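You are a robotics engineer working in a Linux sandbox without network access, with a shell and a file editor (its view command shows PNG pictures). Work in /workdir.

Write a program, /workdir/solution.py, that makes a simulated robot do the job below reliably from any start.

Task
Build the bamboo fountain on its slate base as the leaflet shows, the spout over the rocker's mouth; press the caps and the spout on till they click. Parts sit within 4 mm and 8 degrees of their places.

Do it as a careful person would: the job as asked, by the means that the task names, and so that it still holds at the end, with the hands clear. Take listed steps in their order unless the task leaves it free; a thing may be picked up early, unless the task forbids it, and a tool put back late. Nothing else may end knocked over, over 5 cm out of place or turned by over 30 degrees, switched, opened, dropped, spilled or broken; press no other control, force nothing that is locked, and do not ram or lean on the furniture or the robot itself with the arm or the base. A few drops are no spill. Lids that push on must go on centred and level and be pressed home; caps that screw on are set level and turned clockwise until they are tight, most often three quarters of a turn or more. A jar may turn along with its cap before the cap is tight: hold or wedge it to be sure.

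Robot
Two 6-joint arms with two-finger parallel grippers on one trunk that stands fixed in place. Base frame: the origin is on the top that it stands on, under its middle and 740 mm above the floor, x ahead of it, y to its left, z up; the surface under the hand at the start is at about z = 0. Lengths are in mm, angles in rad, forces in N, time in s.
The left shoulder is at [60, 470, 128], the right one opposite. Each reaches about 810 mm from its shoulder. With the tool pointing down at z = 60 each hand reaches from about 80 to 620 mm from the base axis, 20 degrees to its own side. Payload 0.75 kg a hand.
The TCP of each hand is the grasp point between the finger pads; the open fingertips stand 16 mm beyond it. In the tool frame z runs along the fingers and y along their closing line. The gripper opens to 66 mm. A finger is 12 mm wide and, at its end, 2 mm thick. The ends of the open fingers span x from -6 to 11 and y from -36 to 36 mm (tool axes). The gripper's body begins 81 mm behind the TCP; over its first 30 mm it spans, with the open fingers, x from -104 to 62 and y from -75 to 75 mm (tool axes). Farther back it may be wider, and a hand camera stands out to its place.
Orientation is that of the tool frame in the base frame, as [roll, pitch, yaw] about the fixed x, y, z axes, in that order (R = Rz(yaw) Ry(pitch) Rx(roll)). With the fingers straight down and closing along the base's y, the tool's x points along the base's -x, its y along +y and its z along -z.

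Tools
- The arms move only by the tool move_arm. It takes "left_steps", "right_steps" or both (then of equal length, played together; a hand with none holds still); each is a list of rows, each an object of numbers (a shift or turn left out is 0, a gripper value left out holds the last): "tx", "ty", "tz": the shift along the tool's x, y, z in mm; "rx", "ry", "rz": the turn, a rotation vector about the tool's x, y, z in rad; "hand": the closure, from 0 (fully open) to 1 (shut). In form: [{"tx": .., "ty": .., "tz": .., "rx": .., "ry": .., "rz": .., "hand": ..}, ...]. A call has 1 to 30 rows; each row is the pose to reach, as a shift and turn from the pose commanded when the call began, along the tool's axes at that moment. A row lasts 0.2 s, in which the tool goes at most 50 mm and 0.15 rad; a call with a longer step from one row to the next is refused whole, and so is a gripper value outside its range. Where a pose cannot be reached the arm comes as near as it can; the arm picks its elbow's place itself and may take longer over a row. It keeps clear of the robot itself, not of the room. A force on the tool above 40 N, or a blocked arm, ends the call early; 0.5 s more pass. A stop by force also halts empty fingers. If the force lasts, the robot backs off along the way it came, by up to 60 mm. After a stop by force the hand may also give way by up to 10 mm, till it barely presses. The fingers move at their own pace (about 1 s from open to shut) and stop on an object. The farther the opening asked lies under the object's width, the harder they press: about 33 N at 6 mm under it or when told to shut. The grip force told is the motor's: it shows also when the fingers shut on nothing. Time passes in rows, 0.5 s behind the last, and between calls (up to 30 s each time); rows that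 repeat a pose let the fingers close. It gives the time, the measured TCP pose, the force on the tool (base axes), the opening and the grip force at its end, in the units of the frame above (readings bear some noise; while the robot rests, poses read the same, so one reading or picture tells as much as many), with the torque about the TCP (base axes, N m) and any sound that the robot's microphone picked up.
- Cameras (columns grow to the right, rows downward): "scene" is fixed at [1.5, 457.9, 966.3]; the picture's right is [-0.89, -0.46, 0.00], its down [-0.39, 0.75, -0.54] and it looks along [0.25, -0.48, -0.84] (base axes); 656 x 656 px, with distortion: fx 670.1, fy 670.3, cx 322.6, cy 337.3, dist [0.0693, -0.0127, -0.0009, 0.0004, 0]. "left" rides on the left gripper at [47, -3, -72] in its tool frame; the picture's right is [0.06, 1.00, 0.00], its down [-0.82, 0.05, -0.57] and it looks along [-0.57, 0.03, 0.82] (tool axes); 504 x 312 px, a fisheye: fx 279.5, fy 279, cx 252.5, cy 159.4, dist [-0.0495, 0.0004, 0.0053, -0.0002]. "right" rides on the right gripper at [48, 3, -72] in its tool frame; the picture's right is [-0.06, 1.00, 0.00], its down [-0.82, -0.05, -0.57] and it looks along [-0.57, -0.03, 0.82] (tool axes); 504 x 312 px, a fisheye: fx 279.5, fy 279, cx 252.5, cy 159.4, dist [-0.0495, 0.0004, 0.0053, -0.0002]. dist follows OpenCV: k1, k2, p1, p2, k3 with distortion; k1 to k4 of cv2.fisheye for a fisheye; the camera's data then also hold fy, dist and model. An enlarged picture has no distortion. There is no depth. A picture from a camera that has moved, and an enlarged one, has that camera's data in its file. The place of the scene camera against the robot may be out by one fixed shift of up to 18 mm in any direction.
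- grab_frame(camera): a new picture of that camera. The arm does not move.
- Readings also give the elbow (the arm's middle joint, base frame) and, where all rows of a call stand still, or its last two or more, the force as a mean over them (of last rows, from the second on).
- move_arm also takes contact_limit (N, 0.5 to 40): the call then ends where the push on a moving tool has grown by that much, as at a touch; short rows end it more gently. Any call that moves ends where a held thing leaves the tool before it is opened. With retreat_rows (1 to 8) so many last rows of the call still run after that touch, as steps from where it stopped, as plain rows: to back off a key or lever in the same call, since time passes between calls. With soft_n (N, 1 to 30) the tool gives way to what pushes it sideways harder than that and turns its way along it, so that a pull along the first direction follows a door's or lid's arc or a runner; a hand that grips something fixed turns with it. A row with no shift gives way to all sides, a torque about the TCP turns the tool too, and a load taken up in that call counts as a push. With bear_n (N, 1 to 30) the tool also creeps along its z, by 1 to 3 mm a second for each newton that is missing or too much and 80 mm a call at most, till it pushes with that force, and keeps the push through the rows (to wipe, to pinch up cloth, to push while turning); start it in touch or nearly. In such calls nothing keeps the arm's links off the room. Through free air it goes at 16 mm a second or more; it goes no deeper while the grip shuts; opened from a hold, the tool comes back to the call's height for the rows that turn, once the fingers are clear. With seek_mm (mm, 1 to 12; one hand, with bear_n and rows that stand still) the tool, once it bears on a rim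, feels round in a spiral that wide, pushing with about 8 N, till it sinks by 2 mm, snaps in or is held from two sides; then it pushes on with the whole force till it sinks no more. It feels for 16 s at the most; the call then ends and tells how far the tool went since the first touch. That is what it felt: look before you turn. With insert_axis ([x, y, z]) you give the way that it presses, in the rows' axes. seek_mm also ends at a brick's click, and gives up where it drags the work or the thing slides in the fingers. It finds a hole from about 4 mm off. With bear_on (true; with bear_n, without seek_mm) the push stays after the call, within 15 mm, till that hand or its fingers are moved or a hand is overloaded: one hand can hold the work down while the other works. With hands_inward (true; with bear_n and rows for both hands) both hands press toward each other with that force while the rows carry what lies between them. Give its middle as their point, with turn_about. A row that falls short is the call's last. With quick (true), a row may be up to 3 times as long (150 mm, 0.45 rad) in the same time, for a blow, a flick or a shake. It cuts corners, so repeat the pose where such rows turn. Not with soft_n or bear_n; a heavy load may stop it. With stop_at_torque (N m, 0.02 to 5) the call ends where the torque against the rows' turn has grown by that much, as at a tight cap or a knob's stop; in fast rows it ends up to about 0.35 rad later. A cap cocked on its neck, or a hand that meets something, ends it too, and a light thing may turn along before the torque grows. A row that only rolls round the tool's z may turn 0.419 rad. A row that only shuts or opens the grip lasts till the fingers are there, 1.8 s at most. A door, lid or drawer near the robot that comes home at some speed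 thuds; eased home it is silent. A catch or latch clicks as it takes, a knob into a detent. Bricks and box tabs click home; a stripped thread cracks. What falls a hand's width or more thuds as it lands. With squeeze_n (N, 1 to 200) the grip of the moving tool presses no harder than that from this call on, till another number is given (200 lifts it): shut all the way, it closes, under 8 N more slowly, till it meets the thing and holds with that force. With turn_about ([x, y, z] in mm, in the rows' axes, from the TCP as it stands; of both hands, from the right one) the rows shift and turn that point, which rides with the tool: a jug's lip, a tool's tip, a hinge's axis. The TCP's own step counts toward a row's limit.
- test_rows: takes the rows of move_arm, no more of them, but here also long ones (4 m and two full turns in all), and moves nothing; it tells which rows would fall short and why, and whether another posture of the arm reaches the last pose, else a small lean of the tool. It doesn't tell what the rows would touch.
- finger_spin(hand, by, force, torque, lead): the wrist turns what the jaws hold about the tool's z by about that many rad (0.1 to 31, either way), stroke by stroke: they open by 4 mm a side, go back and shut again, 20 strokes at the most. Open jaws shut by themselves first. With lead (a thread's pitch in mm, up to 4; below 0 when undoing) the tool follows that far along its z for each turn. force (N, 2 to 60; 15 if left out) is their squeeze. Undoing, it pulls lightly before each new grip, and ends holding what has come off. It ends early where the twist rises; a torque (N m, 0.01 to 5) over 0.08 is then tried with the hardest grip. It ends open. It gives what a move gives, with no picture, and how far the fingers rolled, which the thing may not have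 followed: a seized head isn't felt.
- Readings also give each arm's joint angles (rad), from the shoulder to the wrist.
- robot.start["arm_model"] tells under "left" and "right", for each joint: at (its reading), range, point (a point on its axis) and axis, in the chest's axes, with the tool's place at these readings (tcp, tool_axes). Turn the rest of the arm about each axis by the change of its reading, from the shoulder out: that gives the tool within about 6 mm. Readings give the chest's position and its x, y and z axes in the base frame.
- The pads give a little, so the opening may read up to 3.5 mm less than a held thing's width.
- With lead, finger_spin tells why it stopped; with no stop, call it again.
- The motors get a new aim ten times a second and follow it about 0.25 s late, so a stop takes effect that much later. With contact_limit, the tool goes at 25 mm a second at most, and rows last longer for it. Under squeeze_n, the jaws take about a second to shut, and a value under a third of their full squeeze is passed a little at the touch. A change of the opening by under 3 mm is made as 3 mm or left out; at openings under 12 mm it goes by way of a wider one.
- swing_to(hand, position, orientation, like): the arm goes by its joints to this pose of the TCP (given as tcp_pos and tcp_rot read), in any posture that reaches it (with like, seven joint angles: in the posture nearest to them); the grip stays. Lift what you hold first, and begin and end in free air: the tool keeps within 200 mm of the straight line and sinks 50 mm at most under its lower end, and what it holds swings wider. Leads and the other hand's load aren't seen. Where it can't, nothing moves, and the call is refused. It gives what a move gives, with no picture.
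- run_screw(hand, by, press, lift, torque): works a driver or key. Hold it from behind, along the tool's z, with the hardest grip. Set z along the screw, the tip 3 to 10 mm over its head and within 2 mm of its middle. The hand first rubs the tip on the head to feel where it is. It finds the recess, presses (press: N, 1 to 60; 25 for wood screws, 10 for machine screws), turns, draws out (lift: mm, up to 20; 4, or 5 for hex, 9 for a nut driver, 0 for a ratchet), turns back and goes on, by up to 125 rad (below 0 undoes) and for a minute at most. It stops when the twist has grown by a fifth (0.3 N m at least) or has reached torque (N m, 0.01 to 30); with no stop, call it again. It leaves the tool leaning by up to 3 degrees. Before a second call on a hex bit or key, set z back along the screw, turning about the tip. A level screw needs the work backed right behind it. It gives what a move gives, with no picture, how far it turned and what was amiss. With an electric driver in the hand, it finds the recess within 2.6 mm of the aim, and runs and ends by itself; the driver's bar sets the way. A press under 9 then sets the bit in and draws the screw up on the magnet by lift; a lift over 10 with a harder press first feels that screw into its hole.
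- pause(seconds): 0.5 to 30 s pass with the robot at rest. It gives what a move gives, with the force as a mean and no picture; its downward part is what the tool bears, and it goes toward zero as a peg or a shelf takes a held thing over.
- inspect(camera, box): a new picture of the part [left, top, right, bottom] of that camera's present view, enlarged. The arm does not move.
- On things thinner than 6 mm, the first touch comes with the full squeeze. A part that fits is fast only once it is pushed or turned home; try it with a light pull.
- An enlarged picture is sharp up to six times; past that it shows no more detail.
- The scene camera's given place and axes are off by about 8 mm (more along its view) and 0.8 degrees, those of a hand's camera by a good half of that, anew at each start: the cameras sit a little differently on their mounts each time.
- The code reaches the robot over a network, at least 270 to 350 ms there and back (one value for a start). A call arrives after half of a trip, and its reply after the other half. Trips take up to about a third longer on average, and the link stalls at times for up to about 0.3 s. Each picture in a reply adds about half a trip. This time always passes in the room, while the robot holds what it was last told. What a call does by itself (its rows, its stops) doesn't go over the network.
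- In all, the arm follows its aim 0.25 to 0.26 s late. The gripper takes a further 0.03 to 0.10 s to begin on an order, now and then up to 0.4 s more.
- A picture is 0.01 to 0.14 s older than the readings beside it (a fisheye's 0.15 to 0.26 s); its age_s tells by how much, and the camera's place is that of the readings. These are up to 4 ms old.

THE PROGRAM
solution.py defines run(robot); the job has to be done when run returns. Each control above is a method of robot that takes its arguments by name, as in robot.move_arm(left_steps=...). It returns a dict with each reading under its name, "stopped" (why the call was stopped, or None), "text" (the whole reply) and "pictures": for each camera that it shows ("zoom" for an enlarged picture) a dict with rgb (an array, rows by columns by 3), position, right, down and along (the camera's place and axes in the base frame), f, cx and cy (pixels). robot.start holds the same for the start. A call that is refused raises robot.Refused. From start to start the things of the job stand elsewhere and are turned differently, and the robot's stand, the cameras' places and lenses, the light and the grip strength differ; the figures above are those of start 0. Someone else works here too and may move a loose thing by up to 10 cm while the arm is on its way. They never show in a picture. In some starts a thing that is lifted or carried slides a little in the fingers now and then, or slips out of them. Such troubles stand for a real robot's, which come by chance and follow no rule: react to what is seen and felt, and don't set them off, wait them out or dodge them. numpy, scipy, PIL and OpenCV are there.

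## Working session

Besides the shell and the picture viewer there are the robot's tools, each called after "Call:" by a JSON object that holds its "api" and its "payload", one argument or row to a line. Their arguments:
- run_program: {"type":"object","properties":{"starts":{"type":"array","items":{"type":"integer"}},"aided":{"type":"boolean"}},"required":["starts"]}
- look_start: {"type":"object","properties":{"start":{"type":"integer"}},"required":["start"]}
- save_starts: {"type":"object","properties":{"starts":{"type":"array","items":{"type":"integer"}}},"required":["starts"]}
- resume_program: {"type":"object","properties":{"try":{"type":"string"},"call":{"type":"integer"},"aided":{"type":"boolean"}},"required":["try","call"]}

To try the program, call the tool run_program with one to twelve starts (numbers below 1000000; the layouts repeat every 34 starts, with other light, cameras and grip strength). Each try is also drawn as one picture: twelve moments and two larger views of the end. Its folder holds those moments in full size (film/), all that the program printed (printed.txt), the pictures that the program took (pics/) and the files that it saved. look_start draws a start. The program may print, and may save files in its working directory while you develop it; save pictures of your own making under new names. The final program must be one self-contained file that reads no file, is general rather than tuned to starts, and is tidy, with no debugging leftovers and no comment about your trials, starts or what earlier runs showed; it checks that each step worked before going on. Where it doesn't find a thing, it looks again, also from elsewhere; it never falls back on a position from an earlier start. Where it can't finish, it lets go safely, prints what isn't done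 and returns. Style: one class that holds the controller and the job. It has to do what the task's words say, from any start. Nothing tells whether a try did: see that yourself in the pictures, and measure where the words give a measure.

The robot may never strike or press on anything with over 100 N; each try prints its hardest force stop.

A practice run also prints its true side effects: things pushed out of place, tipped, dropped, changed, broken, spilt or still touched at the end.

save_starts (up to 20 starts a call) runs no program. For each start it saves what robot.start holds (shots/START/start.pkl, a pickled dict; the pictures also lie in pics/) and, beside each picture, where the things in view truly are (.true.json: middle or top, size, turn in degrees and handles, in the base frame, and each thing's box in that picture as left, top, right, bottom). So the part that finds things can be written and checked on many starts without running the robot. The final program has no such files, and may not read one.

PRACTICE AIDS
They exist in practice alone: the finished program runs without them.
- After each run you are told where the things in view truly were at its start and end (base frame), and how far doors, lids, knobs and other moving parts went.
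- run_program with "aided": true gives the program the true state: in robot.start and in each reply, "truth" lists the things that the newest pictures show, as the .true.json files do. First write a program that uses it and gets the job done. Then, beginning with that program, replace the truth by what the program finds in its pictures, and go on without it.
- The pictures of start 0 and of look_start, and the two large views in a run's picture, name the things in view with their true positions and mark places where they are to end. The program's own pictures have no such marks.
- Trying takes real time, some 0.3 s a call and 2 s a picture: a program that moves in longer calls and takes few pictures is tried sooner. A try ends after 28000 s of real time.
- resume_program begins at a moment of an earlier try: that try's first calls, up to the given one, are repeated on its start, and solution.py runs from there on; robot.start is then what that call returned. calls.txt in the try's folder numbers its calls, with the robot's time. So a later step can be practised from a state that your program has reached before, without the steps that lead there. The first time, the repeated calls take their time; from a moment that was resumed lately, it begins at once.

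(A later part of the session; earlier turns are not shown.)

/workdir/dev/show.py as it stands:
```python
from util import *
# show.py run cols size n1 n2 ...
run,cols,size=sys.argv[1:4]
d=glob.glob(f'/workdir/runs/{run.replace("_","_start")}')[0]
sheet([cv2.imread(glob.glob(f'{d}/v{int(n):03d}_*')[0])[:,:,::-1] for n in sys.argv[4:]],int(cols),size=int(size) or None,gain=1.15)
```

```bash
cd /workdir && cat src/f_look.py
```

```text
    # ------------------------------------------------------------ looking

    def camera(self, arm, q=None):
        """True pose of a hand's camera, or with no arm of the scene camera."""
        if arm is None:
            return self.scene_fix @ camera_pose(self.lenses["scene"])
        return true_camera(self.tool(arm, q), arm.lens, arm.errors)

    def native_pixels(self, arm, points, q=None):
        """Pixels of points in a camera's plain picture, and which of them lie inside it."""
        lens = self.lenses[camera_name(arm)]
        local = apply(inv(self.camera(arm, q)), points)
        off = np.hypot(local[:, 0], local[:, 1]) + 1e-9
        angle = np.arctan2(off, local[:, 2])
        radius = angle if arm else np.tan(np.minimum(angle, 0.95))
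        pixels = lens["f"] * local[:, :2] * (radius * (1 + lens["dist"][0] * radius ** 2) / off)[:, None] + [lens["cx"], lens["cy"]]
        return pixels, ((pixels > 0) & (pixels < np.array(lens["rgb"].shape[1::-1]) - 1)).all(1)

    def robot_bodies(self):
        return self.fixtures() + [body for arm in self.arms for body in self.arm_bodies(arm)]

    def look(self, arm, points, border=15):
        """An enlarged view of some points and a border round them, or None if the camera faces away."""
        name = camera_name(arm)
        pixels, inside = self.native_pixels(arm, np.vstack([np.add(points, border * way) for way in (X, -X, Y, -Y, Z, -Z)]))
        if not inside.any():
            return None
        size = np.array(self.lenses[name]["rgb"].shape[1::-1])
        low, high = np.clip(pixels.min(0), 0, size), np.clip(pixels.max(0), 0, size)
        side = int(np.clip((high - low).max(), size[0] / 6, size[1]))
        corner = np.clip((low + high - side) / 2, 0, size - side).astype(int)
        picture = self.listen(self.robot.inspect(camera=name, box=np.append(corner, corner + side).tolist()))["pictures"]["zoom"]
        lens = inv(arm.read) @ camera_pose(picture) if arm else camera_pose(picture)
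        camera = true_camera(self.tool(arm), lens, arm.errors) if arm else self.scene_fix @ lens
        view = make_view(picture, camera, self.balance[name], self.robot_bodies())
        view.arm, view.lens, view.q = arm, lens, arm and arm.q
        view.number = self.dev_looks = self.dev_looks + 1  #dev
        return view

    def table_spots(self, step=40, ends=None):
        low, high = self.table_ends if ends is None else ends
        return block(np.arange(0, 761, step), np.arange(low + 10, high, step), [0])

    def table_colours(self, arm, picture):
        """The spots at the table's height that lie in a camera's plain picture, and their colours."""
        spots = self.table_spots(10, (-900, 900))
        pixels, inside = self.native_pixels(arm, spots)
        return spots[inside], lookup(tints(picture["rgb"]), pixels[inside][None])[0]

    def learn_balance(self, arm):
        """Takes the table's green as a camera's white balance."""
        colours = self.table_colours(arm, self.lenses[camera_name(arm)])[1]
        green = colours[(colours[:, 0] + colours[:, 1] < -0.15) & (colours[:, 0] < 0) & (colours[:, 2] > 4)]
        self.balance[camera_name(arm)] = np.median(green, 0)

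    def extend_table(self, arm, picture):
        """Moves the table's known ends out as far as a plain picture shows its green."""
        spots, colours = self.table_colours(arm, picture)
        green = np.linalg.norm((colours - self.balance[camera_name(arm)]) * [1, 1, 0.08], axis=1) < 0.05
        lanes, counts = np.unique(spots[green, 1], return_counts=True)
        lanes = [*lanes[counts > 8], *self.table_ends]
        self.table_ends = np.array([min(lanes), max(lanes)])
        self.dev("table", camera_name(arm), self.table_ends)  #dev

    def find_table_end(self, arm):
        """Looks at the table's end beside an arm, since the scene camera may not show it."""
        end = np.array([330, self.table_ends[int(arm.side == "left")], 0])
        if self.go_to_any(arm, self.viewpoints(arm, end, (330, 500), (0.7, 1.3), 6)):
            self.extend_table(arm, self.robot.grab_frame(camera=arm.side)["pictures"][arm.side])

    def viewpoints(self, arm, target, distances, elevations, count):
        """Postures, free of obstacles, from which a hand's camera faces a point."""
        azimuth, elevation = self.random.uniform(-np.pi, np.pi, 4000), self.random.uniform(*elevations, 4000)
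        sight = -np.stack([np.cos(azimuth) * np.cos(elevation), np.sin(azimuth) * np.cos(elevation), np.sin(elevation)], 1)
        across = np.cross(sight, self.random.normal(size=sight.shape))
        across /= np.linalg.norm(across, axis=1, keepdims=True)
        tools = np.tile(np.eye(4), (len(sight), 1, 1))
        tools[:, :3, :3] = np.stack([np.cross(across, sight), across, sight], 2) @ rot(GAZE * Y)
        tools[:, :3, 3] = target - sight * self.random.uniform(*distances, (len(sight), 1)) - tools[:, :3, :3] @ CAMERA_SEAT
        postures = self.rough_postures(arm, tools)
        obstacles, room = self.obstacles(), 12 if len(arm.sights) > 2 else 30
        easy = postures[(awkwardness(postures) < 0.6) & (tools[:, 2, 3] > CRUISE_HEIGHT)]
        return list(itertools.islice((q for q in easy if self.gap(arm, q, SPAN, obstacles, room) >= room), count))

    def watch(self, arm, points, busy=()):
        """Parks a hand where its camera sees some points, away from the other arm's coming postures
        and out of the scene camera's sight of them."""
        worker, target = self.other(arm), np.mean(points, 0)
        keep_off = [body for q in busy for body in self.arm_bodies(worker, q)]
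        screens = self.standing() + (self.arm_bodies(worker, busy[-1]) if len(busy) else [])
        scene_eye = self.camera(None)[:3, 3]

        def cost(q):
            eye = self.camera(arm, q)[:3, 3]
            return (4 * hidden(points, scene_eye, self.arm_bodies(arm, q)).mean() + 3 * hidden(points, eye, screens).mean()
                    + 3 * (1 - self.native_pixels(arm, points, q)[1].mean()) + 3 * hidden(points, eye, self.arm_bodies(arm, q)).mean()
                    + abs(unit((eye - target)[:2]) @ unit((scene_eye - target)[:2])) + np.linalg.norm(eye - target) / 400
                    + max(0, 330 - eye[1] * np.sign(arm.shoulder[1])) / 80 + (90 - self.gap(arm, q, SPAN, keep_off, 90)) / 6)

        far = np.linalg.norm(target - arm.shoulder)
        arm.trim = np.eye(4)
        choices = sorted(self.viewpoints(arm, target, (280, max(far, 550)), (0.2, 1.0), 60), key=cost)
        self.go_to_any(arm, [q for q in choices[:6] if cost(q) < cost(arm.q) - 0.7])

    def uncover(self, arm, points):
        """Parks a hand on its own side, where it hides the fewest of some points from the scene camera."""
        arm.trim, eye = np.eye(4), self.camera(None)[:3, 3]
        choices = self.viewpoints(arm, arm.shoulder * [0, 0.95, 0] + 300 * X, (300, 450), (0.9, 1.5), 25)
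        self.go_to_any(arm, sorted(choices, key=lambda q: hidden(points, eye, self.arm_bodies(arm, q)).sum())[:6])

    def go_to_any(self, arm, postures):
        """Moves an empty hand to the first of some postures that it can get to."""
        for q in postures:
            if self.gap(arm, q, SPAN, self.arm_bodies(self.other(arm)), 40) >= 40:
                try:
                    self.travel(arm, q, SPAN)
                    return True
                except Setback as setback:
                    print(f"Setback: {setback}")
                    self.dev("SETBACK (go_to_any)", setback)  #dev
        return False

    # ------------------------------------------------------------ calibration

    def find_base(self):
        """Finds the slate base with the scene camera, and corrects that camera's pose by it."""
        middle = block(range(220, 441, 55), range(-250, 251, 50), [SLAB])
        most_shown = 0
        for _ in range(5):
            for arm in self.arms:
                self.watch(arm, middle, [self.other(arm).q])
            view = self.look(None, middle, 120)
            guesses = [T for _, T in self.proposals([view], [BASE])[:2]]
            if guesses:
                close = self.look(None, apply(guesses[0], BASE.form.points), 45)
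                results = [fit([(close, BASE.form, ())], lambda x, T=T: [(close.lens @ twist(x[:6]), T @ twist(x[6:]))],
                               spread_of([8, 8, 14], [0.014] * 3, [40, 40, 0.01, 1e-5, 1e-5, 0.2]), (30, 20, 12, 8, 4, 2, 2))
                           for T in guesses]
                best = max(results, key=lambda result: result.lines[0].match)
                (camera, T), line = best.poses[0], best.lines[0]
                self.dev_show("base", [close], best)  #dev
                shown = filled(close, camera, BASE.form, T, ())[0] * (line.match > 0.75)
                if shown > most_shown:
                    most_shown, self.base, self.scene_fix = shown, Bag(kind=BASE, T=T, built=True), camera @ inv(close.lens)
                    middle = apply(T, block(range(-140, 141, 40), range(-80, 81, 40), [SLAB]))
            if most_shown > 0.85:
                break
            for arm in self.arms:
                self.uncover(arm, middle)
        if self.base is None:
            raise Setback("the slate base was not found")
        self.things.append(self.base)

    def follow_base(self):
        """Sees whether the base has been moved, and if so where to."""
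        T = self.base.T
        for arm in self.arms:
            self.watch(arm, apply(T, oblong(240, 120, SLAB)), [self.other(arm).q])
        view = self.look(None, apply(T, BASE.form.points), 110)
        spread = spread_of([50, 50, 0.01, 1e-5, 1e-5, 0.2])
        for attempt in range(80):
            result = fit([(view, BASE.form, ())], lambda x: [(view.camera, T @ twist(x))], spread, (30, 20, 12, 8, 4, 2, 2)[4 * (not attempt):],
                         self.random.multivariate_normal(np.zeros(6), spread) * (attempt > 0))
            if result.lines[0].match > 0.68:
                found = result.poses[0][1]
                self.dev("follow_base", attempt, result.lines[0].match, result.x)  #dev
                if alike(BASE, found, T, 2, 0.015):
                    break
                for thing in self.things:
                    if thing.built:
                        thing.T = found @ inv(T) @ thing.T
                return True
        return False

    def sight_base(self, arm):
        """Measures a hand camera's pose against the base, and refits the arm's errors to all such sights."""
        form, T = BASE.form, self.base.T
        view = self.look(arm, apply(T, form.points), 25 if len(arm.sights) > 2 else 100)
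        rates = derivative(lambda e: true_camera(true_tool(arm.shoulder, view.q, e), view.lens, e), arm.errors, ARM_ERRORS)
        spread = rates @ arm.spread @ rates.T + spread_of([2] * 3, [0.006] * 3)
        pairs = [(view, form, self.standing(self.base))]

        def poses(x):
            return [(view.camera @ twist(x), T)]

        for attempt in range(12):
            start = self.random.multivariate_normal(np.zeros(6), spread) * (attempt > 0)
            result = fit(pairs, poses, spread, (50, 35, 20, 12, 8, 4, 2)[3 * (len(arm.sights) > 3):], start)
            if result.lines[0].match > 0.7:
                break
        result = fit(pairs, poses, spread_of([100] * 3, [0.3] * 3), (3, 2, 2), result.x)
        self.dev_show("sight", [view], result)  #dev
        if result.lines[0].match > 0.7 and result.lines[0].shown > 0.4:
            weight = np.linalg.inv(result.spread + spread_of([0.4] * 3, [0.0012] * 3))
            arm.sights.append(Bag(q=view.q, lens=view.lens, camera=result.poses[0][0], weight=weight))
            self.refit_errors(arm)

    def refit_errors(self, arm):
        for _ in range(3):
            information = np.diag(ARM_ERRORS ** -2.0)
            pull = -information @ arm.errors
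            for sight in arm.sights:
                def camera(errors):
                    return true_camera(true_tool(arm.shoulder, sight.q, errors), sight.lens, errors)

                rates, miss = derivative(camera, arm.errors, ARM_ERRORS), untwist(inv(camera(arm.errors)) @ sight.camera)
                sight.misfit = miss @ sight.weight @ miss
                weight = sight.weight / np.sqrt(1 + sight.misfit / 25)
                information += rates.T @ weight @ rates
                pull += rates.T @ weight @ miss
            arm.spread = np.linalg.inv(information)
            arm.errors = arm.errors + arm.spread @ pull

    def calibrate(self, arm):
        """Learns an arm's errors by looking at the base from the postures that tell the most."""
        target = apply(self.base.T, SLAB * Z)
        choices = []
        for q in self.viewpoints(arm, target, (230, 520), (0.5, 1.55), 90):
            rates = derivative(lambda e: true_camera(true_tool(arm.shoulder, q, e), arm.lens, e), arm.errors, ARM_ERRORS)
            far = np.linalg.norm(self.camera(arm, q)[:3, 3] - target) / 300
            choices.append((q, rates / np.repeat([0.6 * far ** 2, 0.002 * far], 3)[:, None]))
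        for _ in range(30):
            if len(arm.sights) >= 11 or not choices:
                break
            choices.sort(key=lambda choice: np.linalg.slogdet(np.eye(6) + choice[1] @ arm.spread @ choice[1].T)[1])
            if self.go_to_any(arm, [choices.pop()[0]]):
                self.sight_base(arm)
        self.dev("calibrated", arm.side, [round(s.misfit) for s in arm.sights], arm.errors)  #dev
```

```bash
cd /workdir && cat src/d_vision.py
```

```text
# ---------------------------------------------------------------- fitting shapes to pictures

# Log red/green, log blue/green and log green against the table's: their means and deviations.
COLOURS = {"table": ((0, 0, -0.1), (0.04, 0.04, 0.4)),
           "bamboo": ((0.335, -0.43, -0.35), (0.06, 0.105, 0.55)),
           "glaze": ((-0.28, 0.185, -0.5), (0.135, 0.06, 0.5)),
           "stone": ((0.18, 0.09, -0.15), (0.04, 0.04, 0.42)),
           "paper": ((0.17, 0.08, 0.0), (0.04, 0.05, 0.3)),
           "cord": ((0.175, 0.13, -1.15), (0.032, 0.036, 0.3)),
           "wood": ((0.385, -0.055, -0.95), (0.08, 0.11, 0.5)),
           "slate": ((0.11, 0.185, -0.75), (0.04, 0.045, 0.42))}
TONES = np.float32([[0.3, 0.45, 0.25], [1.9, -1.9, 0], [0.8, 0.8, -1.6]])


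def tints(rgb):
    logs = np.log(cv2.GaussianBlur(rgb.astype(np.float32), (0, 0), 0.8) + 6)
    return logs @ np.float32([[1, -1, 0], [0, -1, 1], [0, 1, 0]]).T


def colour_map(view, colour):
    """How much each pixel of a view looks like a colour, in percent."""
    if colour not in view.maps:
        mean, deviation = np.float32(COLOURS[colour])
        misfit = (np.maximum(tints(view.rgb) - view.balance, np.float32([-0.4, -0.6, -1.5])) - mean) ** 2 @ deviation ** -2
        view.maps[colour] = (0.5 + 12500 / (125 + misfit * misfit * misfit)).astype(np.uint8)
    return view.maps[colour]


def make_view(picture, camera, balance, robot):
    """An enlarged picture with its camera's pose and, in the camera's frame, the robot's bodies.

    Its tones are brightness and two colour channels in linear light; shadows on the table don't show in the latter."""
    light = cv2.GaussianBlur((picture["rgb"] / np.float32(255 * np.exp([balance[0], 0, balance[1]]))) ** 2, (0, 0), 0.8)
    return Bag(rgb=picture["rgb"], tones=light @ TONES.T, f=picture["f"], centre=np.array([picture["cx"], picture["cy"]]) - 0.35,
               size=np.array(picture["rgb"].shape[1::-1]), camera=camera, balance=balance, maps={},
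               robot=[(form, inv(camera) @ T, margin) for form, T, margin in robot])


def project(view, points):
    """Pixels of points given in the camera's frame."""
    return points[..., :2] / np.maximum(points[..., 2:], 1.0) * view.f + view.centre


def hidden(points, eye, things):
    """Which points lie behind one of the things, each given as (shape, pose, margin)."""
    behind = np.zeros(len(points), bool)
    for form, T, margin in things:
        rays, origin = (points - eye) @ T[:3, :3], apply(inv(T), eye)
        to_centre = form.centre - origin
        miss = to_centre @ to_centre - (rays @ to_centre) ** 2 / (rays ** 2).sum(1)
        if (miss < (form.radius + margin) ** 2).any():
            for solid in form.solids:
                behind |= pierce(solid, origin, rays, margin) < 1
    return behind


def outline(view, camera, form, T, things=()):
    """The edge samples of a shape that a view shows."""
    M = inv(camera) @ T
    eye = inv(M)[:3, 3]
    rays = form.at - eye
    f1, f2 = -(rays * form.n1).sum(1), -(rays * form.n2).sum(1)
    rim = (f1 > 0) != (f2 > 0)
    slant = np.minimum(f1, f2) / np.linalg.norm(rays, axis=1)
    keep = np.flatnonzero(rim | (form.sharp & (slant > 0.12)))
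    local = apply(M, form.at[keep])
    pixels = project(view, local)
    keep = keep[(local[:, 2] > 15) & (pixels > 4).all(1) & (pixels < view.size - 5).all(1)]
    covered, backed = np.zeros((2, len(keep)), bool)
    for index, solid in enumerate(form.solids):
        entry = np.where(form.owner[keep] == index, np.inf, pierce(solid, eye, rays[keep], -0.03))
        covered |= entry < 1
        backed |= np.isfinite(entry)
    whole = (~covered).sum()
    covered |= hidden(apply(T, form.at[keep]), camera[:3, 3], things) | hidden(apply(M, form.at[keep]), np.zeros(3), view.robot)
    keep, backed = keep[~covered], backed[~covered]
    at = form.at[keep]
    local = apply(M, at)
    pixels = project(view, local)
    tangent = (project(view, apply(M, at + 0.1 * form.along[keep])) - pixels) * 10
    scale = np.linalg.norm(tangent, axis=1) + 1e-9
    normal = tangent[:, ::-1] * [1, -1] / scale[:, None]
    outward = project(view, apply(M, at + 0.1 * (form.n1[keep] + form.n2[keep]))) - pixels
    normal[(normal * outward).sum(1) < 0] *= -1
    return Bag(at=at, pixels=pixels, normal=normal, outer=rim[keep] & ~backed, mark=form.owner[keep] < 0,
               span=scale * form.length[keep], zoom=view.f / np.maximum(local[:, 2], 1), index=keep,
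               shown=len(keep) / max(whole, 1))


def lookup(image, pixels):
    pixels = pixels.astype(np.float32)
    return cv2.remap(image, pixels[..., 0], pixels[..., 1], cv2.INTER_LINEAR, borderMode=cv2.BORDER_REPLICATE)


def find_edges(view, line, reach, colour):
    """Adds to an outline the picture's edges across each sample: their offsets and strengths."""
    step = max(0.5, reach / 40)
    offsets = np.arange(-reach - 2, reach + 2.01, step)
    across = line.pixels[:, None] + offsets[None, :, None] * line.normal[:, None]
    beside = line.normal[:, None, ::-1] * [1.2, -1.2]
    profile = sum(lookup(view.tones, across + k * beside) for k in (-1, 0, 1)) / 3
    slope = np.linalg.norm(profile[:, 2:] - profile[:, :-2], axis=2) / (2 * step)
    slope = cv2.GaussianBlur(slope, (5, 1), 0.5 / step)
    left, mid, right = slope[:, :-2], slope[:, 1:-1], slope[:, 2:]
    contrast = mid / (profile[:, 2:-2, 0] + 0.01) ** 0.8
    strength = np.where((mid > left) & (mid >= right) & (contrast > 0.03), contrast ** 2 / (contrast ** 2 + 0.08 ** 2), 0)
    if colour:
        likeness = colour_map(view, colour)
        shift = 2.5 * line.normal[:, None]
        inside, outside = (lookup(likeness, across[:, 2:-2] + k * shift) / 100 for k in (-1, 1))
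        strength = strength * np.where(line.outer[:, None], (0.15 + 0.85 * inside) * (1 - 0.75 * outside), 0.7)
    place = offsets[2:-2] + step * 0.5 * (left - right) / np.minimum(left - 2 * mid + right, -1e-9)
    best = np.argsort(-strength, axis=1)[:, :4]
    line.strength = np.take_along_axis(strength, best, 1)
    line.offset = np.where(line.strength > 0, np.take_along_axis(place, best, 1), 0)


def fit(pairs, poses, spread, reaches, start=None):
    """Fits parameters so that shapes' edges meet the edges in pictures.

    pairs lists (view, shape, things that may hide it); poses(x) gives a (camera pose, shape pose) for each;
    spread is the prior covariance of x about zero; reaches are the search widths in mm, round by round."""
    prior = np.linalg.inv(spread)
    x = np.zeros(len(prior)) if start is None else np.array(start, float)
    steps = 1e-3 * np.sqrt(np.diag(spread))

    def relative(values):
        return [inv(camera) @ T for camera, T in poses(values)]

    for reach in reaches:
        lines = [outline(view, camera, form, T, things) for (view, form, things), (camera, T) in zip(pairs, poses(x))]
        undo = [inv(M) for M in relative(x)]
        rates = np.array([[untwist(M @ U) / h for M, U in zip(relative(x + h * e), undo)]
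                          for h, e in zip(steps, np.eye(len(x)))])
        for (view, form, _), line in zip(pairs, lines):
            line.match = line.seen = 0.0
            if len(line.at):
                line.reach = np.clip(reach * np.median(line.zoom), 3, 70)
                find_edges(view, line, line.reach, form.colour)
        for width in (0.6, 0.45, 0.35, 0.27, 0.22):
            information, pull = prior.copy(), -prior @ x
            for k, ((view, _, _), line, M) in enumerate(zip(pairs, lines, relative(x))):
                if not len(line.at):
                    continue
                local = apply(M, line.at)
                depth = np.maximum(local[:, 2:], 10)
                gaps = line.offset - ((project(view, local) - line.pixels) * line.normal).sum(1)[:, None]
                blur = max(width * line.reach, 0.7)
                votes = line.strength * np.exp(-0.5 * (gaps / blur) ** 2)
                total = votes.sum(1)
                line.gap = (votes * gaps).sum(1) / (total + 1e-9)
                trust = total / (total + 0.25) * np.where(line.outer | line.mark, 1, 0.3)
                error = 0.3 ** 2 + (0.15 * line.zoom) ** 2 + (0.25 * blur) ** 2
                line.weight = trust * line.span / np.maximum(12, 8 * line.zoom) / error
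                push = np.hstack([line.normal, -(line.normal * local[:, :2]).sum(1)[:, None] / depth]) * view.f / depth
                J = np.hstack([push, np.cross(local, push)]) @ rates[:, k].T
                information += J.T @ (J * line.weight[:, None])
                pull += J.T @ (line.weight * line.gap)
                near = np.abs(gaps) < np.maximum(1.2, 0.6 * line.zoom)[:, None]
                counted = line.span * (line.outer | line.mark)
                line.seen = (counted / line.zoom).sum()
                line.match = counted @ np.minimum((line.strength * near).max(1) / 0.2, 1) / (counted.sum() + 1e-9)
            x += np.linalg.solve(information, pull)
    return Bag(x=x, spread=np.linalg.inv(information), lines=lines, poses=poses(x), strain=np.sqrt(x @ prior @ x))


def spread_of(*deviations):
    return np.diag(np.hstack(deviations).astype(float) ** 2)


def visible(view, camera, points, things):
    """Pixels of points, and which of them the view shows."""
    local = apply(inv(camera), points)
    pixels = project(view, local)
    shown = (local[:, 2] > 15) & (pixels > 2).all(1) & (pixels < view.size - 3).all(1)
    if shown.any():
        shown[shown] = ~(hidden(points[shown], camera[:3, 3], things) | hidden(local[shown], np.zeros(3), view.robot))
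    return pixels, shown


def filled(view, camera, form, T, things):
    """The share of a shape that a view shows, and how much of that has the shape's colour."""
    pixels, shown = visible(view, camera, apply(T, form.filling), things)
    return shown.mean(), lookup(colour_map(view, form.colour), pixels[shown][None]).mean() / 100 if shown.any() else 0.0


def socket_evidence(view, camera, T):
    """How well a view bears out which end of a cap faces it; the open end is dark just inside its rim."""
    facing = unit(camera[:3, 3] - T[:3, 3]) @ T[:3, 2]
    end = 2 * CAP.form.half[2] * (facing > 0)
    (inner, shown), (rim, _) = (visible(view, camera, apply(T, circle(radius, end)), ()) for radius in (14, 16.7))
    if abs(facing) < 0.25 or shown.mean() < 0.6:
        return 0.0
    inside, outside = lookup(view.tones, np.array([inner[shown], rim[shown]]))[..., 0] + 1e-4
    return np.sign(facing) * np.clip(np.log(np.median(inside / outside) / 0.38), -0.6, 0.6)


def convincing(match, fill):
    """Whether enough of a shape's edges and colour show for it to be there."""
    return match > 0.62 and fill > 0.4 and match + fill > 1.25


def on_level(view, pixel, height):
    """The point at a height that a pixel shows, or None."""
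    ray = view.camera[:3, :3] @ np.append((pixel - view.centre) / view.f, 1)
    return view.camera[:3, 3] + ray * (height - view.camera[2, 3]) / ray[2] if ray[2] < -0.2 else None


def silhouettes(view, bodies):
    """A mask of bodies whose poses are given in the camera's frame."""
    mask = np.zeros(view.rgb.shape[:2], np.uint8)
    for form, T, _ in bodies:
        for solid in form.solids:
            local = apply(T, solid.points)
            if local[:, 2].min() > 10:
                cv2.fillConvexPoly(mask, cv2.convexHull(project(view, local).round().astype(np.int32)), 1)
    return cv2.dilate(mask, np.ones((5, 5), np.uint8))


def blobs(view, colour, things):
    """Patches of a colour on the table or a board that no known thing explains, with the picture's votes for that colour."""
    bodies = [(form, inv(view.camera) @ T, margin) for form, T, margin in things]
    boards = silhouettes(view, [body for body in bodies if body[0].colour in ("wood", "slate")])
    votes = 0.016 * colour_map(view, colour).astype(np.float32) - 0.6
    votes[silhouettes(view, view.robot + [body for body in bodies if body[0].colour in (colour, "paper")]) > 0] = 0
    mask = cv2.morphologyEx((votes > 0).astype(np.uint8), cv2.MORPH_OPEN, np.ones((3, 3), np.uint8))
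    _, labels, boxes, middles = cv2.connectedComponentsWithStats(cv2.dilate(mask, np.ones((3, 3), np.uint8)))
    ground = cv2.erode(((colour_map(view, "table") > 50) | (boards > 0)).astype(np.uint8), np.ones((5, 5), np.uint8))
    grounded = np.unique(labels[cv2.dilate(ground, np.ones((17, 17), np.uint8)) > 0])
    return [Bag(votes=votes, corner=boxes[k, :2], size=boxes[k, 2:4], area=boxes[k, 4], middle=middles[k]) for k in grounded if k]


def best_cover(view, blob, form, T):
    """Slides a shape's silhouette over a blob; gives the area explained in mm2, its share of the silhouette, and the pose."""
    middle = apply(T, form.centre)
    centre = apply(inv(view.camera), middle)
    corners = [project(view, apply(inv(view.camera) @ T, solid.points)) for solid in form.solids]
    low, high = np.vstack(corners).min(0), np.vstack(corners).max(0)
    if (high - low).max() > 3 * view.size.max():
        return 0, 0, T
    zoom = view.f / centre[2]
    step = zoom * max(2.5, form.volume ** (1 / 3) / 15)
    low = low - 3 * step
    mask = np.zeros(((high - low)[::-1] / step).astype(int) + 4, np.float32)
    for points in corners:
        cv2.fillConvexPoly(mask, cv2.convexHull(((points - low) / step * 16).astype(np.int32)), 1, shift=4)
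    rim = cv2.dilate(mask, np.ones((5, 5), np.uint8)) - mask
    border = np.maximum(np.array(mask.shape[::-1]) - blob.size // step, 0) + 5
    corner = blob.corner - border * step
    votes = cv2.warpAffine(blob.votes, np.float32([[step, 0, corner[0]], [0, step, corner[1]]]),
                           tuple(map(int, blob.size // step + 2 * border)), flags=cv2.WARP_INVERSE_MAP)
    scores = cv2.matchTemplate(np.dstack([votes, np.maximum(votes, 0)]), np.dstack([mask, -rim]), cv2.TM_CCORR)
    _, score, _, place = cv2.minMaxLoc(scores)
    spot = on_level(view, project(view, centre) + corner + step * np.array(place) - low, middle[2])
    if spot is None:
        return 0, 0, T
    return score * (step / zoom) ** 2, score / mask.sum(), pose(spot - middle) @ T
```

```bash
cd /workdir/dev && awk -F'[][ ]+' '$2>2520 && $2<2790' ../runs/019_start83/log.txt | grep -v board | cut -c1-200 | head -60
```

```text
[2526.9 c 198] search 171 37 views; MB 373
[2526.9 c 200]   findings 30
[2526.9 c 200]   rivals 0.66 [0.559]
[2526.9 c 200] found cap [492.6 187.6  18.2] z [-0.17 -0.97  0.17] fill 0.68 match 0.66 shown 4.0
[2526.9 c 205] PLAN post right [ 251. -351.   14.] cost 5.98 pad [ 0.  0. 50.] z [ 0.156  0.228 -0.961] [ 0.116 -0.219 -0.969] 46 46
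[2550.0 c 208]   v172 locate post 0.73/141 0.65/191 0.79/299 0.97/168 strain 5.63
[2550.0 c 208]     moved [-1.431 -1.603 -1.806] [-36.535  24.465  -0.124] trim [-0.23  -1.12  -5.675] fill [0.975 0.911 0.986] match 0.73
[2550.0 c 208] NOTE moved cap
[2550.0 c 208] FIND AGAIN ['cap'] [494.333 197.878  16.42 ]
[2578.1 c 209] search 173 5 views; MB 373
[2578.1 c 209]   findings 14
[2606.5 c 210] search 174 8 views; MB 373
[2606.5 c 211]   findings 16
[2606.5 c 211]   rivals 0.66 [0.684]
[2606.5 c 211] found cap [494.1 189.2  18.6] z [-0.09 -0.99  0.08] fill 0.62 match 0.66 shown 4.0
[2606.5 c 216] PLAN post right [ 333. -469.   14.] cost 7.0 pad [ 0.  0. 50.] z [ 0.166  0.242 -0.956] [ 0.212 -0.068 -0.975] 46 46
[2624.7 c 219]   v175 locate post 0.64/119 0.69/292 0.78/301 0.97/165 strain 6.39
[2624.7 c 219]     moved [ 0.397  0.449 -0.739] [ 18.291 -12.062  -0.04 ] trim [ 2.482 -0.363 -7.843] fill [0.962 0.891 0.985] match 0.72
[2624.7 c 224] PLAN post right [ 478. -458.   14.] cost 5.58 pad [ 0.  0. 50.] z [ 0.087  0.129 -0.988] [ 0.027 -0.01  -1.   ] 46 46
[2645.2 c 227]   v176 locate post 0.68/147 0.60/302 0.63/296 0.97/149 strain 2.82
[2645.2 c 227]     moved [0.211 0.83  1.27 ] [ 5.155 -2.945 -0.35 ] trim [ 1.595  0.214 -2.908] fill [0.977 0.941 0.978] match 0.62
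[2663.9 c 227]   gripped post 28.6 of 28 29.3 [[0.2, -0.2, -4.4], [-0.1, 0.1, -1.9], [-1.0, 2.7, -0.0], [-1.7, 1.5, -0.4], [1.4, 0.1, -2.9], [-0.2, 1.3, -1.7], [-0.2, 1.3, -1.7], [-0.2, 1.3, -1.7], [-
[2673.9 c 229]   v177 load post 0.75/159 0.59/159 0.72/258 0.00/0 strain 2.51
[2673.9 c 229]     grip [ 1.45  -0.123 -1.607] [-7.63  -1.239 -1.239] trim [-0.391  0.857 -1.879] [-0.064 -0.003  0.072] tip [ 0.189 -0.885 -1.294] match 0.68
[2686.8 c 230]   v178 load post 0.62/128 0.57/164 0.73/264 0.00/0 strain 1.77
[2686.8 c 230]     grip [0.107 0.306 0.116] [-6.209 -0.686  0.119] trim [ 1.158  0.515 -0.416] [-0.047 -0.026  0.071] tip [ 0.92   0.478 -1.261] match 0.65
[2686.8 c 230]     align [ 4.77   1.614 -0.278] 6.06 [[-6.3, -1.8, -5.5], [-6.3, -1.5, -3.0], [-6.3, -1.5, -3.0], [-5.1, -1.4, -1.0], [-4.0, -1.2, -0.3], [-3.8, -1.2, -0.3], [-3.8, -1.2, -0.3]]
[2692.2 c 231]   v179 load post 0.58/111 0.64/135 0.71/268 0.00/0 strain 1.51
[2692.2 c 231]     grip [-0.235  0.014 -0.376] [-1.979 -0.685 -0.095] trim [ 1.147  0.457 -0.196] [ 0.084 -0.061 -0.156] tip [ 1.203  0.699 -0.532] match 0.66
[2692.2 c 231]     align [3.204 0.594 0.014] 1.82 [[-4.8, -1.6, 0.3], [-3.3, -0.2, -0.1], [-2.1, 0.1, 0.2]]
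[2697.5 c 231]     lower [(1.3, 3.6, 0.9, 5.7, 1.5), (-2.7, 3.4, -0.5, 3.1, 12.6)]
[2704.1 c 233]   v180 locate post 0.73/276 0.55/251 0.76/303 0.00/0 strain 5.37
[2704.1 c 233]     moved [4.416 0.354 3.151] [ -8.35  -29.926  -0.169] trim [ 1.354 -0.382 -5.557] fill [0.955 0.84  0.982] match 0.68
[2704.1 c 233] RESULT post [486.187 174.464  14.87 ] [5.436 0.542] False
[2704.1 c 238] PLAN post right [ 444. -359.   14.] cost 4.96 pad [ 0.  0. 72.] z [-0.332 -0.371 -0.867] [ 0.368 -0.361 -0.857] 46 46
[2722.8 c 241]   v181 locate post 0.72/311 0.53/300 0.83/249 0.00/0 strain 6.45
[2722.8 c 241]     moved [ 0.37  -0.099  0.211] [29.113 83.177  1.541] trim [-2.945 -2.479 -6.292] fill [0.961 0.819 0.957] match 0.68
[2722.8 c 246] PLAN post right [ 150. -192.   14.] cost 8.32 pad [ 0.  0. 72.] z [ 0.094 -0.564 -0.82 ] [-0.29   0.534 -0.795] 46 46
[2736.1 c 249]   v182 locate post 0.73/310 0.46/286 0.78/257 0.00/0 strain 5.1
[2736.1 c 249]     moved [-0.296  1.234  0.55 ] [ -6.722 -34.589   0.624] trim [-0.117 -2.514 -4.426] fill [0.972 0.832 0.953] match 0.65
[2736.1 c 254] PLAN post right [ 297. -248.   14.] cost 4.75 pad [ 0.  0. 72.] z [-0.209 -0.363 -0.908] [-0.3    0.455 -0.838] 46 46
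[2749.4 c 256]   v183 locate post 0.70/306 0.41/279 0.83/257 0.00/0 strain 7.05
[2749.4 c 256]     moved [ 0.072 -1.045  0.297] [-20.865 -49.604  -5.634] trim [-2.801 -2.849 -7.013] fill [0.959 0.867 0.954] match 0.64
[2749.4 c 261] PLAN post right [ 560. -437.   14.] cost 4.93 pad [ 0.  0. 72.] z [-0.328 -0.377 -0.866] [ 0.236 -0.466 -0.853] 46 46
[2760.5 c 264]   v184 locate post 0.69/313 0.47/274 0.74/282 0.00/0 strain 6.57
[2760.5 c 264]     moved [ 0.087  0.068 -0.297] [ -7.705 -19.067  -0.993] trim [-3.032 -2.944 -6.464] fill [0.957 0.847 0.955] match 0.63
[2760.5 c 264] PLAN post right final cost 1.16 pad [ 0.  0. 72.] z [-0.313 -0.616 -0.723] [ 0.707 -0.007 -0.707] 46 46
[2779.9 c 267]   v185 locate post 0.66/305 0.52/235 0.61/240 0.00/0 strain 3.34
[2779.9 c 267]     moved [ 0.204 -0.087 -0.504] [17.626 46.924  1.302] trim [-1.3   -2.752 -0.496] fill [0.961 0.538 0.805] match 0.6
[2779.9 c 267] FIND AGAIN ['post'] [ 482.918 -457.738   16.456]
```

```bash
cd /workdir/dev && awk -F'[][ ]+' '$2>360 && $2<440' ../runs/019_start83/log.txt | grep -v board | cut -c1-220 | tail -22
```

```text
[ 376.8 c  43]   v026 locate short cane 0.96/173 0.93/168 0.86/214 0.75/148 strain 2.56
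[ 376.8 c  43]     moved [-1.342  0.068 -0.324] [ 0.042 -0.241  6.496] trim [-2.256 -0.196 -1.519] fill [0.977 0.922 0.919] match 0.9
[ 384.7 c  44]   gripped short cane 15.1 of 12 29.2 [[-0.9, -1.7, 1.9], [-0.1, -0.1, 0.2]]
[ 384.7 c  44] SETBACK the fingers missed the short cane
[ 396.4 c  44] PLAN short cane left final cost 0.45 pad [ 0.  0. 52.] z [ 0.362 -0.344 -0.867] [-0.135 -0.482 -0.866] 30 30
[ 400.5 c  45]   v027 locate short cane 0.95/173 0.90/166 0.85/204 0.75/148 strain 6.62
[ 400.5 c  45]     moved [ 0.549  0.361 -0.211] [0.119 0.082 0.41 ] trim [-2.834  0.511 -1.118] fill [0.971 0.873 0.946] match 0.89
[ 409.8 c  45]   gripped short cane 15.1 of 12 29.1 [[0.7, 0.9, 1.0], [0.7, -1.4, -0.3], [0.4, -0.4, 0.6]]
[ 409.8 c  45] SETBACK the fingers missed the short cane
[ 416.1 c  45] PLAN short cane left final cost 0.46 pad [ 0.  0. 52.] z [ 0.484 -0.111 -0.868] [ 0.124 -0.484 -0.866] 30 30
[ 420.1 c  46]   v028 locate short cane 0.95/173 0.92/165 0.88/204 0.75/148 strain 6.88
[ 420.1 c  46]     moved [ 0.283 -0.543  0.121] [-0.117 -0.082  4.561] trim [-2.134  0.44  -2.003] fill [0.977 0.924 0.928] match 0.91
[ 429.2 c  46]   gripped short cane 10.4 of 12 28.6 [[-0.1, 0.2, -0.3], [0.8, 1.2, -0.9], [0.6, 0.9, -1.0]]
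[ 437.3 c  47]   v029 load short cane 0.98/118 0.89/129 0.87/148 0.99/591 strain 5.79
[ 437.3 c  47]     grip [ 0.608 -0.338 -0.936] [ 0.916 -0.354 -0.22 ] trim [ 1.171  0.557 -0.518] [ 0.162  0.222 -0.049] tip [-0.379  1.086 -0.005] match 0.9
```

```bash
cd /workdir/dev && python show.py 019_83 1 1300 172 181 26
```

```text
(no output)
```

View /workdir/tmp/a.png

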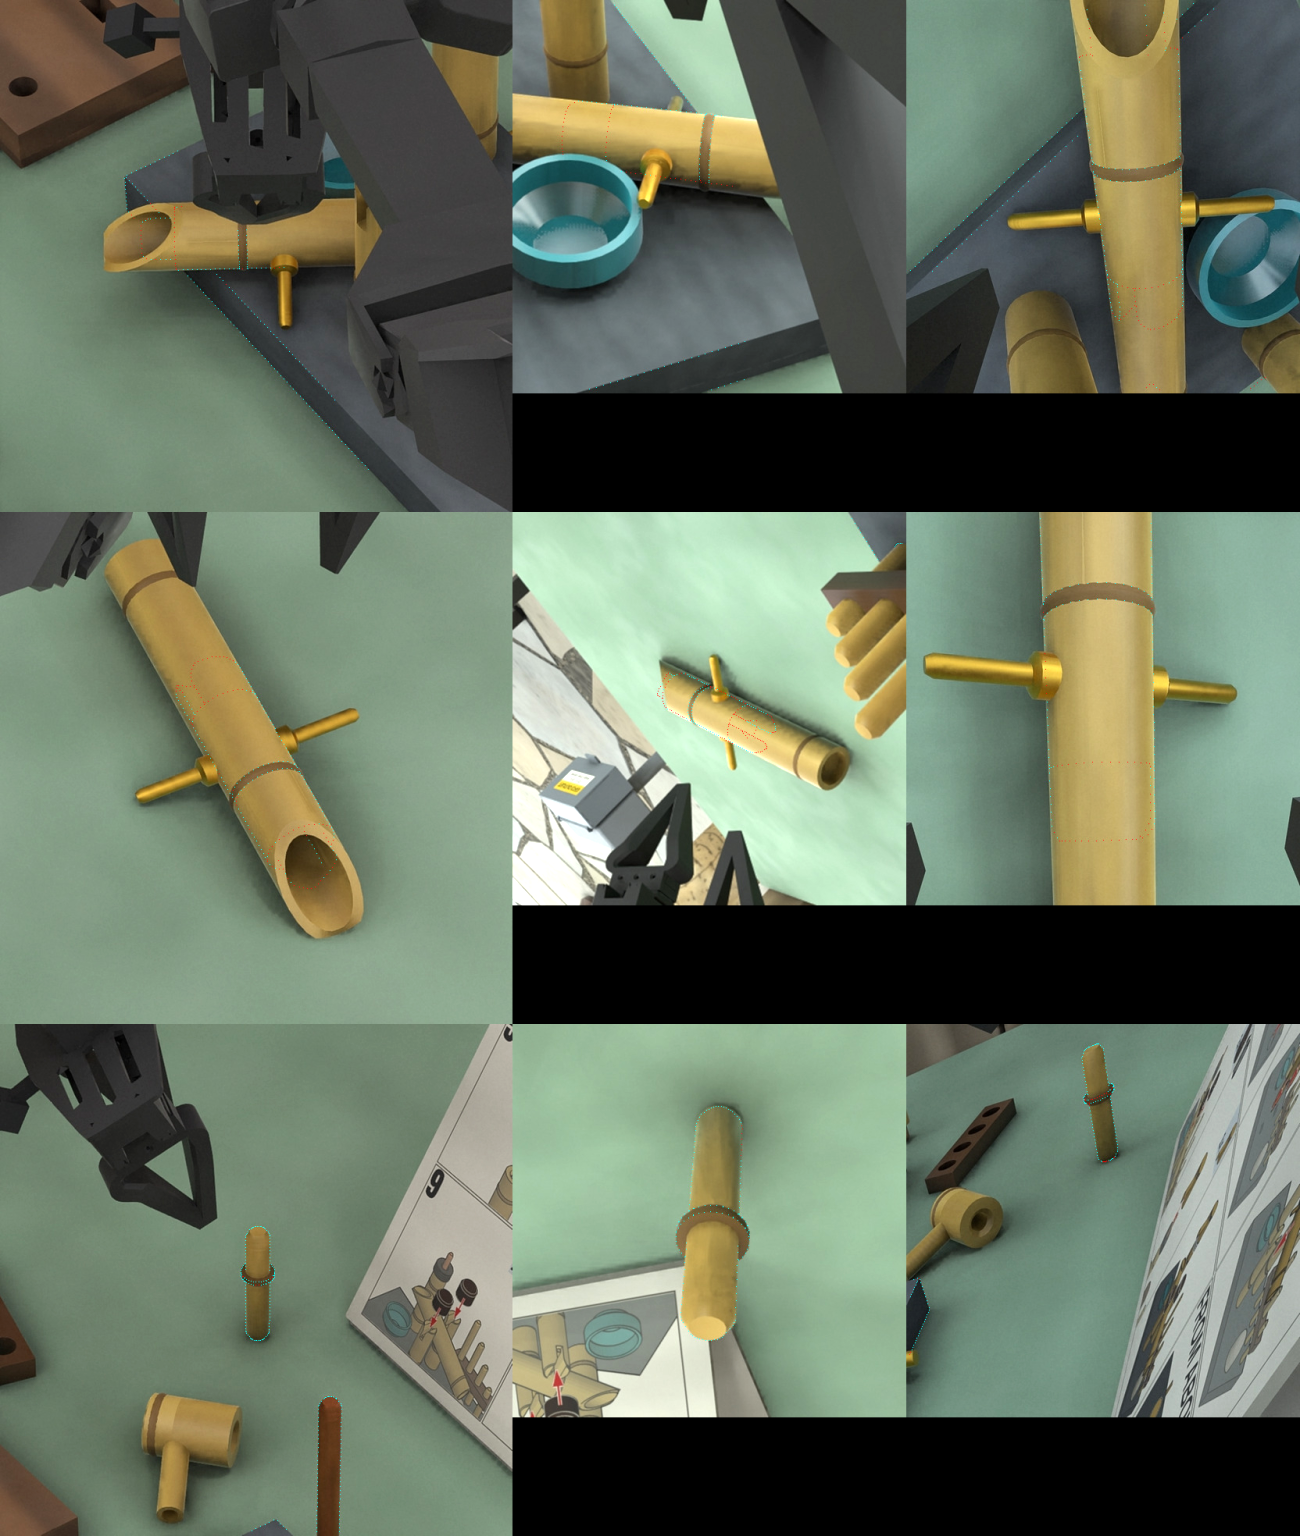

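```bash
cd /workdir/runs && grep -h "gripped short cane" 01[4-9]_*/log.txt | awk '{for(i=1;i<=NF;i++) if($i=="cane") printf "%s ", $(i+1)}'; echo; for d in 01[4-9]_*; do echo -n "$d: "; grep -h "RESULT spout" $d/log.txt | sed -E 's/.*RESULT spout \[ *([^]]*)\] \[([^]]*)\] (.*)/(\2 \3)/' | tr '\n' ' '; echo; done | cut -c1-200; grep -n "^PAD\|^TIP\|PAD, \|^SPAN" ../src/a_kin.py
```

```text
10.4 10.5 10.5 10.6 10.4 10.5 10.5 10.5 10.5 10.3 10.4 10.5 10.4 10.5 10.5 10.3 10.5 10.4 10.5 10.4 10.6 10.7 10.2 10.6 10.6 10.5 10.6 10.4 10.4 10.4 10.4 10.4 10.4 10.4 10.6 10.7 10.4 10.4 10.4 10.4 10.7 10.4 10.5 10.5 10.4 10.5 10.5 10.5 10.5 15.1 15.1 10.4 10.4 10.4 10.5 10.4 
014_start12: (3.393 0.035 False) (2.806 0.03  False) (3.114 0.034 True) 
014_start16: 
014_start17: 
014_start19: (1.862 0.009 False) (3.636 0.016 False) (3.019 0.047 False) (2.731 0.029 True) 
014_start4: (3.541 0.037 False) (2.953 0.035 False) (1.333 0.022 True) 
014_start5: (1.32  0.026 False) (2.071 0.045 False) (2.815 0.019 True) 
014_start6: (1.786 0.03  False) (2.869 0.028 False) (1.82  0.036 True) 
014_start7: 
014_start8: (2.566 0.058 False) (3.205 0.016 False) (3.106 0.022 True) 
014_start9: (2.841 0.023 False) (3.087 0.028 False) (0.995 0.036 True) 
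015_start10: (1.575 0.009 False) (2.593 0.004 False) (1.964 0.029 False) (0.685 0.03  True) 
015_start11: (1.858 0.009 False) (1.509 0.003 False) (0.798 0.004 True) 
015_start13: (1.753 0.005 False) (0.535 0.014 False) (1.786 0.022 False) (0.657 0.02  True) 
015_start14: 
015_start16: (0.563 0.008 False) (4.391 0.216 False) (4.056 0.216 False) (4.085 0.215 False) (1.502 0.004 False) (1.053 0.009 True) 
015_start17: (1.592 0.007 False) (1.648 0.008 False) (0.583 0.019 True) 
015_start18: (1.751 0.003 False) (1.682 0.005 False) (0.879 0.014 True) 
015_start39: (1.142 0.017 False) (2.135 0.062 False) (1.245 0.062 True) 
015_start53: (1.243 0.005 False) (0.388 0.002 True) (0.39  0.001 True) 
015_start7: (2.009 0.015 False) (1.827 0.007 False) (0.519 0.015 True) 
016_start34: 
016_start36: (7.718 0.109 False) (1.042 0.01  False) (0.559 0.01  True) 
016_start37: (0.413 0.005 False) (2.109 0.011 False) (0.651 0.013 True) 
016_start38: (2.62  0.014 False) (2.008 0.011 False) (1.061 0.012 True) 
016_start40: 
016_start42: (1.768 0.011 False) (3.333 0.018 False) (2.452 0.018 True) 
016_start46: (1.494 0.093 False) (1.849 0.003 False) (0.887 0.003 True) 
016_start48: (0.821 0.006 False) 
016_start49: (0.872 0.003 False) (4.291 0.01  False) (1.485 0.005 False) (0.708 0.002 True) 
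016_start50: (1.136 0.004 False) (1.98  0.017 False) (0.487 0.015 True) 
018_start34: (1.725 0.005 False) (0.576 0.006 True) 
018_start40: 
018_start48: (6.762 0.039 False) (1.833 0.021 False) (0.866 0.02  True) 
018_start69: (1.238 0.008 False) (1.991 0.023 False) (1.026 0.02  True) 
018_start70: (1.496 0.006 False) (0.72  0.005 True) 
018_start71: (3.23  0.027 False) (1.497 0.05  False) (0.556 0.036 True) 
018_start76: 
018_start77: (1.576 0.008 False) (2.208 0.062 False) (1.202 0.06  True) 
018_start78: (0.56  0.008 False) (0.814 0.003 False) (1.841 0.043 False) (0.847 0.041 True) 
018_start79: 
019_start72: (1.295 0.006 False) (2.102 0.008 False) (0.782 0.011 True) 
019_start73: (1.044 0.006 False) (2.062 0.103 False) (1.87  0.101 True) 
019_start75: (2.212 0.007 False) (2.352 0.013 False) (0.931 0.017 True) 
019_start80: (1.103 0.013 False) (1.498 0.024 False) (1.279 0.022 True) 
019_start81: (1.402 0.004 False) (1.778 0.004 False) (1.895 0.004 False) (0.47  0.005 True) 
019_start83: (1.917 0.003 False) 
019_start84: (1.015 0.004 False) (1.658 0.006 False) (1.664 0.023 False) (1.21  0.025 True) 
019_start85: (2.187 0.01  False) (1.678 0.005 False) (1.816 0.015 False) (0.954 0.015 True) 
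019_start86: 
019_start87: (2.4   0.011 False) (1.845 0.009 False) (0.713 0.004 True) 
86:PAD, TIP = np.array([3.5, 0, 9]), np.array([4.2, 0, 16])
```

```bash
cd /workdir/runs && for d in 01[5-9]_*; do grep -h "RESULT cap" $d/log.txt | sed -E 's/.*RESULT cap \[ *([^]]*)\] \[([^]]*)\] (.).*/(\2 \3)/' | tr '\n' ' '; echo; done | cut -c1-200 | grep . ; grep -n "def clearance" -A16 ../src/b_solid.py
```

```text
(1.234 0.002 F) (0.488 0.001 T) (1.067 0.002 F) (0.216 0.002 T) 
(1.322 0.004 F) (1.421 0.001 T) (1.116 0.001 F) (0.468 0.002 T) 
(1.391 0.004 F) (0.518 0.002 T) (1.38  0.001 F) (1.004 0.007 T) 
(1.191 0.003 F) (0.269 0.001 T) (1.134 0.002 F) (0.279 0.001 T) 
(1.102 0.001 F) (0.178 0.003 T) (1.388 0.002 F) (0.502 0.002 T) 
(1.094 0.003 F) (0.457 0.002 T) (1.127 0.003 T) (1.064 0.004 T) 
(1.305 0.001 F) (0.37  0.002 T) (1.24  0.002 T) (1.463 0.001 T) 
(1.231 0.001 F) (1.202 0.002 T) (1.045 0.001 F) (0.818 0.005 T) 
(1.512 0.001 F) (0.56  0.001 T) (1.054 0.001 F) (0.623 0.003 T) 
(1.265 0.    F) (0.368 0.002 T) (0.926 0.002 F) (0.306 0.003 T) 
(1.383 0.001 F) (0.463 0.001 T) (1.569 0.    F) (0.672 0.002 T) 
(1.117 0.001 T) (0.869 0.008 T) (1.218 0.002 T) (1.135 0.002 T) 
(1.078 0.003 F) (0.57  0.001 T) (0.902 0.002 F) (0.28  0.001 T) 
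(1.633 0.005 F) (0.471 0.007 T) (1.209 0.001 F) (0.689 0.002 T) 
(1.303 0.001 F) (0.454 0.002 T) (1.07  0.002 T) (1.218 0.003 T) 
(1.283 0.001 F) (0.418 0.002 T) (1.879 0.002 F) (0.188 0.002 T) 
(1.315 0.002 F) (0.383 0.    T) (1.957 0.002 F) (0.424 0.003 T) 
(1.392 0.003 T) (1.374 0.003 T) (1.437 0.    F) (0.626 0.001 T) 
(1.317 0.001 T) (1.607 0.002 T) 
(2.522 0.099 F) (0.921 0.004 F) (0.346 0.002 T) (1.194 0.001 F) (0.443 0.002 T) 
(1.427 0.004 F) (1.278 0.011 T) (1.413 0.002 F) (0.673 0.002 T) 
(1.28  0.002 F) (2.75  0.008 T) (1.304 0.001 F) (0.664 0.002 T) 
(1.193 0.002 F) (0.471 0.001 T) (1.412 0.002 F) (0.633 0.002 T) 
(1.394 0.002 F) (0.544 0.    T) 
(1.447 0.003 F) (0.377 0.002 T) (1.063 0.003 T) (1.288 0.001 T) 
(1.2   0.001 F) (0.307 0.002 T) (1.131 0.    F) (0.676 0.003 T) 
(1.561 0.002 F) (0.574 0.003 T) (1.427 0.002 F) (0.413 0.002 T) 
(0.881 0.002 F) (0.542 0.001 T) (1.116 0.001 F) (0.356 0.002 T) 
(3.306 0.301 F) (1.525 0.003 F) (0.382 0.003 T) (1.158 0.005 F) (0.474 0.004 T) 
(1.186 0.002 F) (0.453 0.002 T) (1.247 0.    F) (0.556 0.002 T) 
(1.153 0.004 F) (0.449 0.004 T) (1.373 0.001 F) (0.369 0.005 T) 
(4.261 0.005 F) 
(7.537 0.006 F) (1.126 0.002 F) (1.371 0.001 T) (1.456 0.001 F) (0.073 0.001 T) 
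(1.101 0.002 F) (0.53  0.002 T) (1.305 0.003 F) (0.696 0.001 T) 
(1.115 0.002 T) (1.144 0.001 T) (1.096 0.001 F) (0.51  0.003 T) 
92:def clearance(points, margins, things, limit):
93-    """The least gap, up to a limit, between points with margins round them and things given as (shape, pose, margin)."""
94-    least, reach = limit, limit + np.max(margins)
95-    low, high = points.min(0), points.max(0)
96-    for form, T, margin in things:
97-        centre, half = apply(T, form.centre), np.abs(T[:3, :3]) @ form.half + reach + margin
98-        if (centre + half > low).all() and (centre - half < high).all():
99-            gaps = distance(form, (points - T[:3, 3]) @ T[:3, :3], reach + margin)
100-            least = min(least, (gaps - margins).min() - margin)
101-    return least
102-
103-
104-def pierce(solid, eye, rays, grow=0.0):
105-    """Where each ray from the eye enters a solid, in ray lengths; infinite where it misses."""
106-    entry = np.full(len(rays), np.inf)
107-    to_centre = solid.centre - eye
108-    miss = to_centre @ to_centre - np.maximum(rays @ to_centre, 0) ** 2 / (rays ** 2).sum(1)
```

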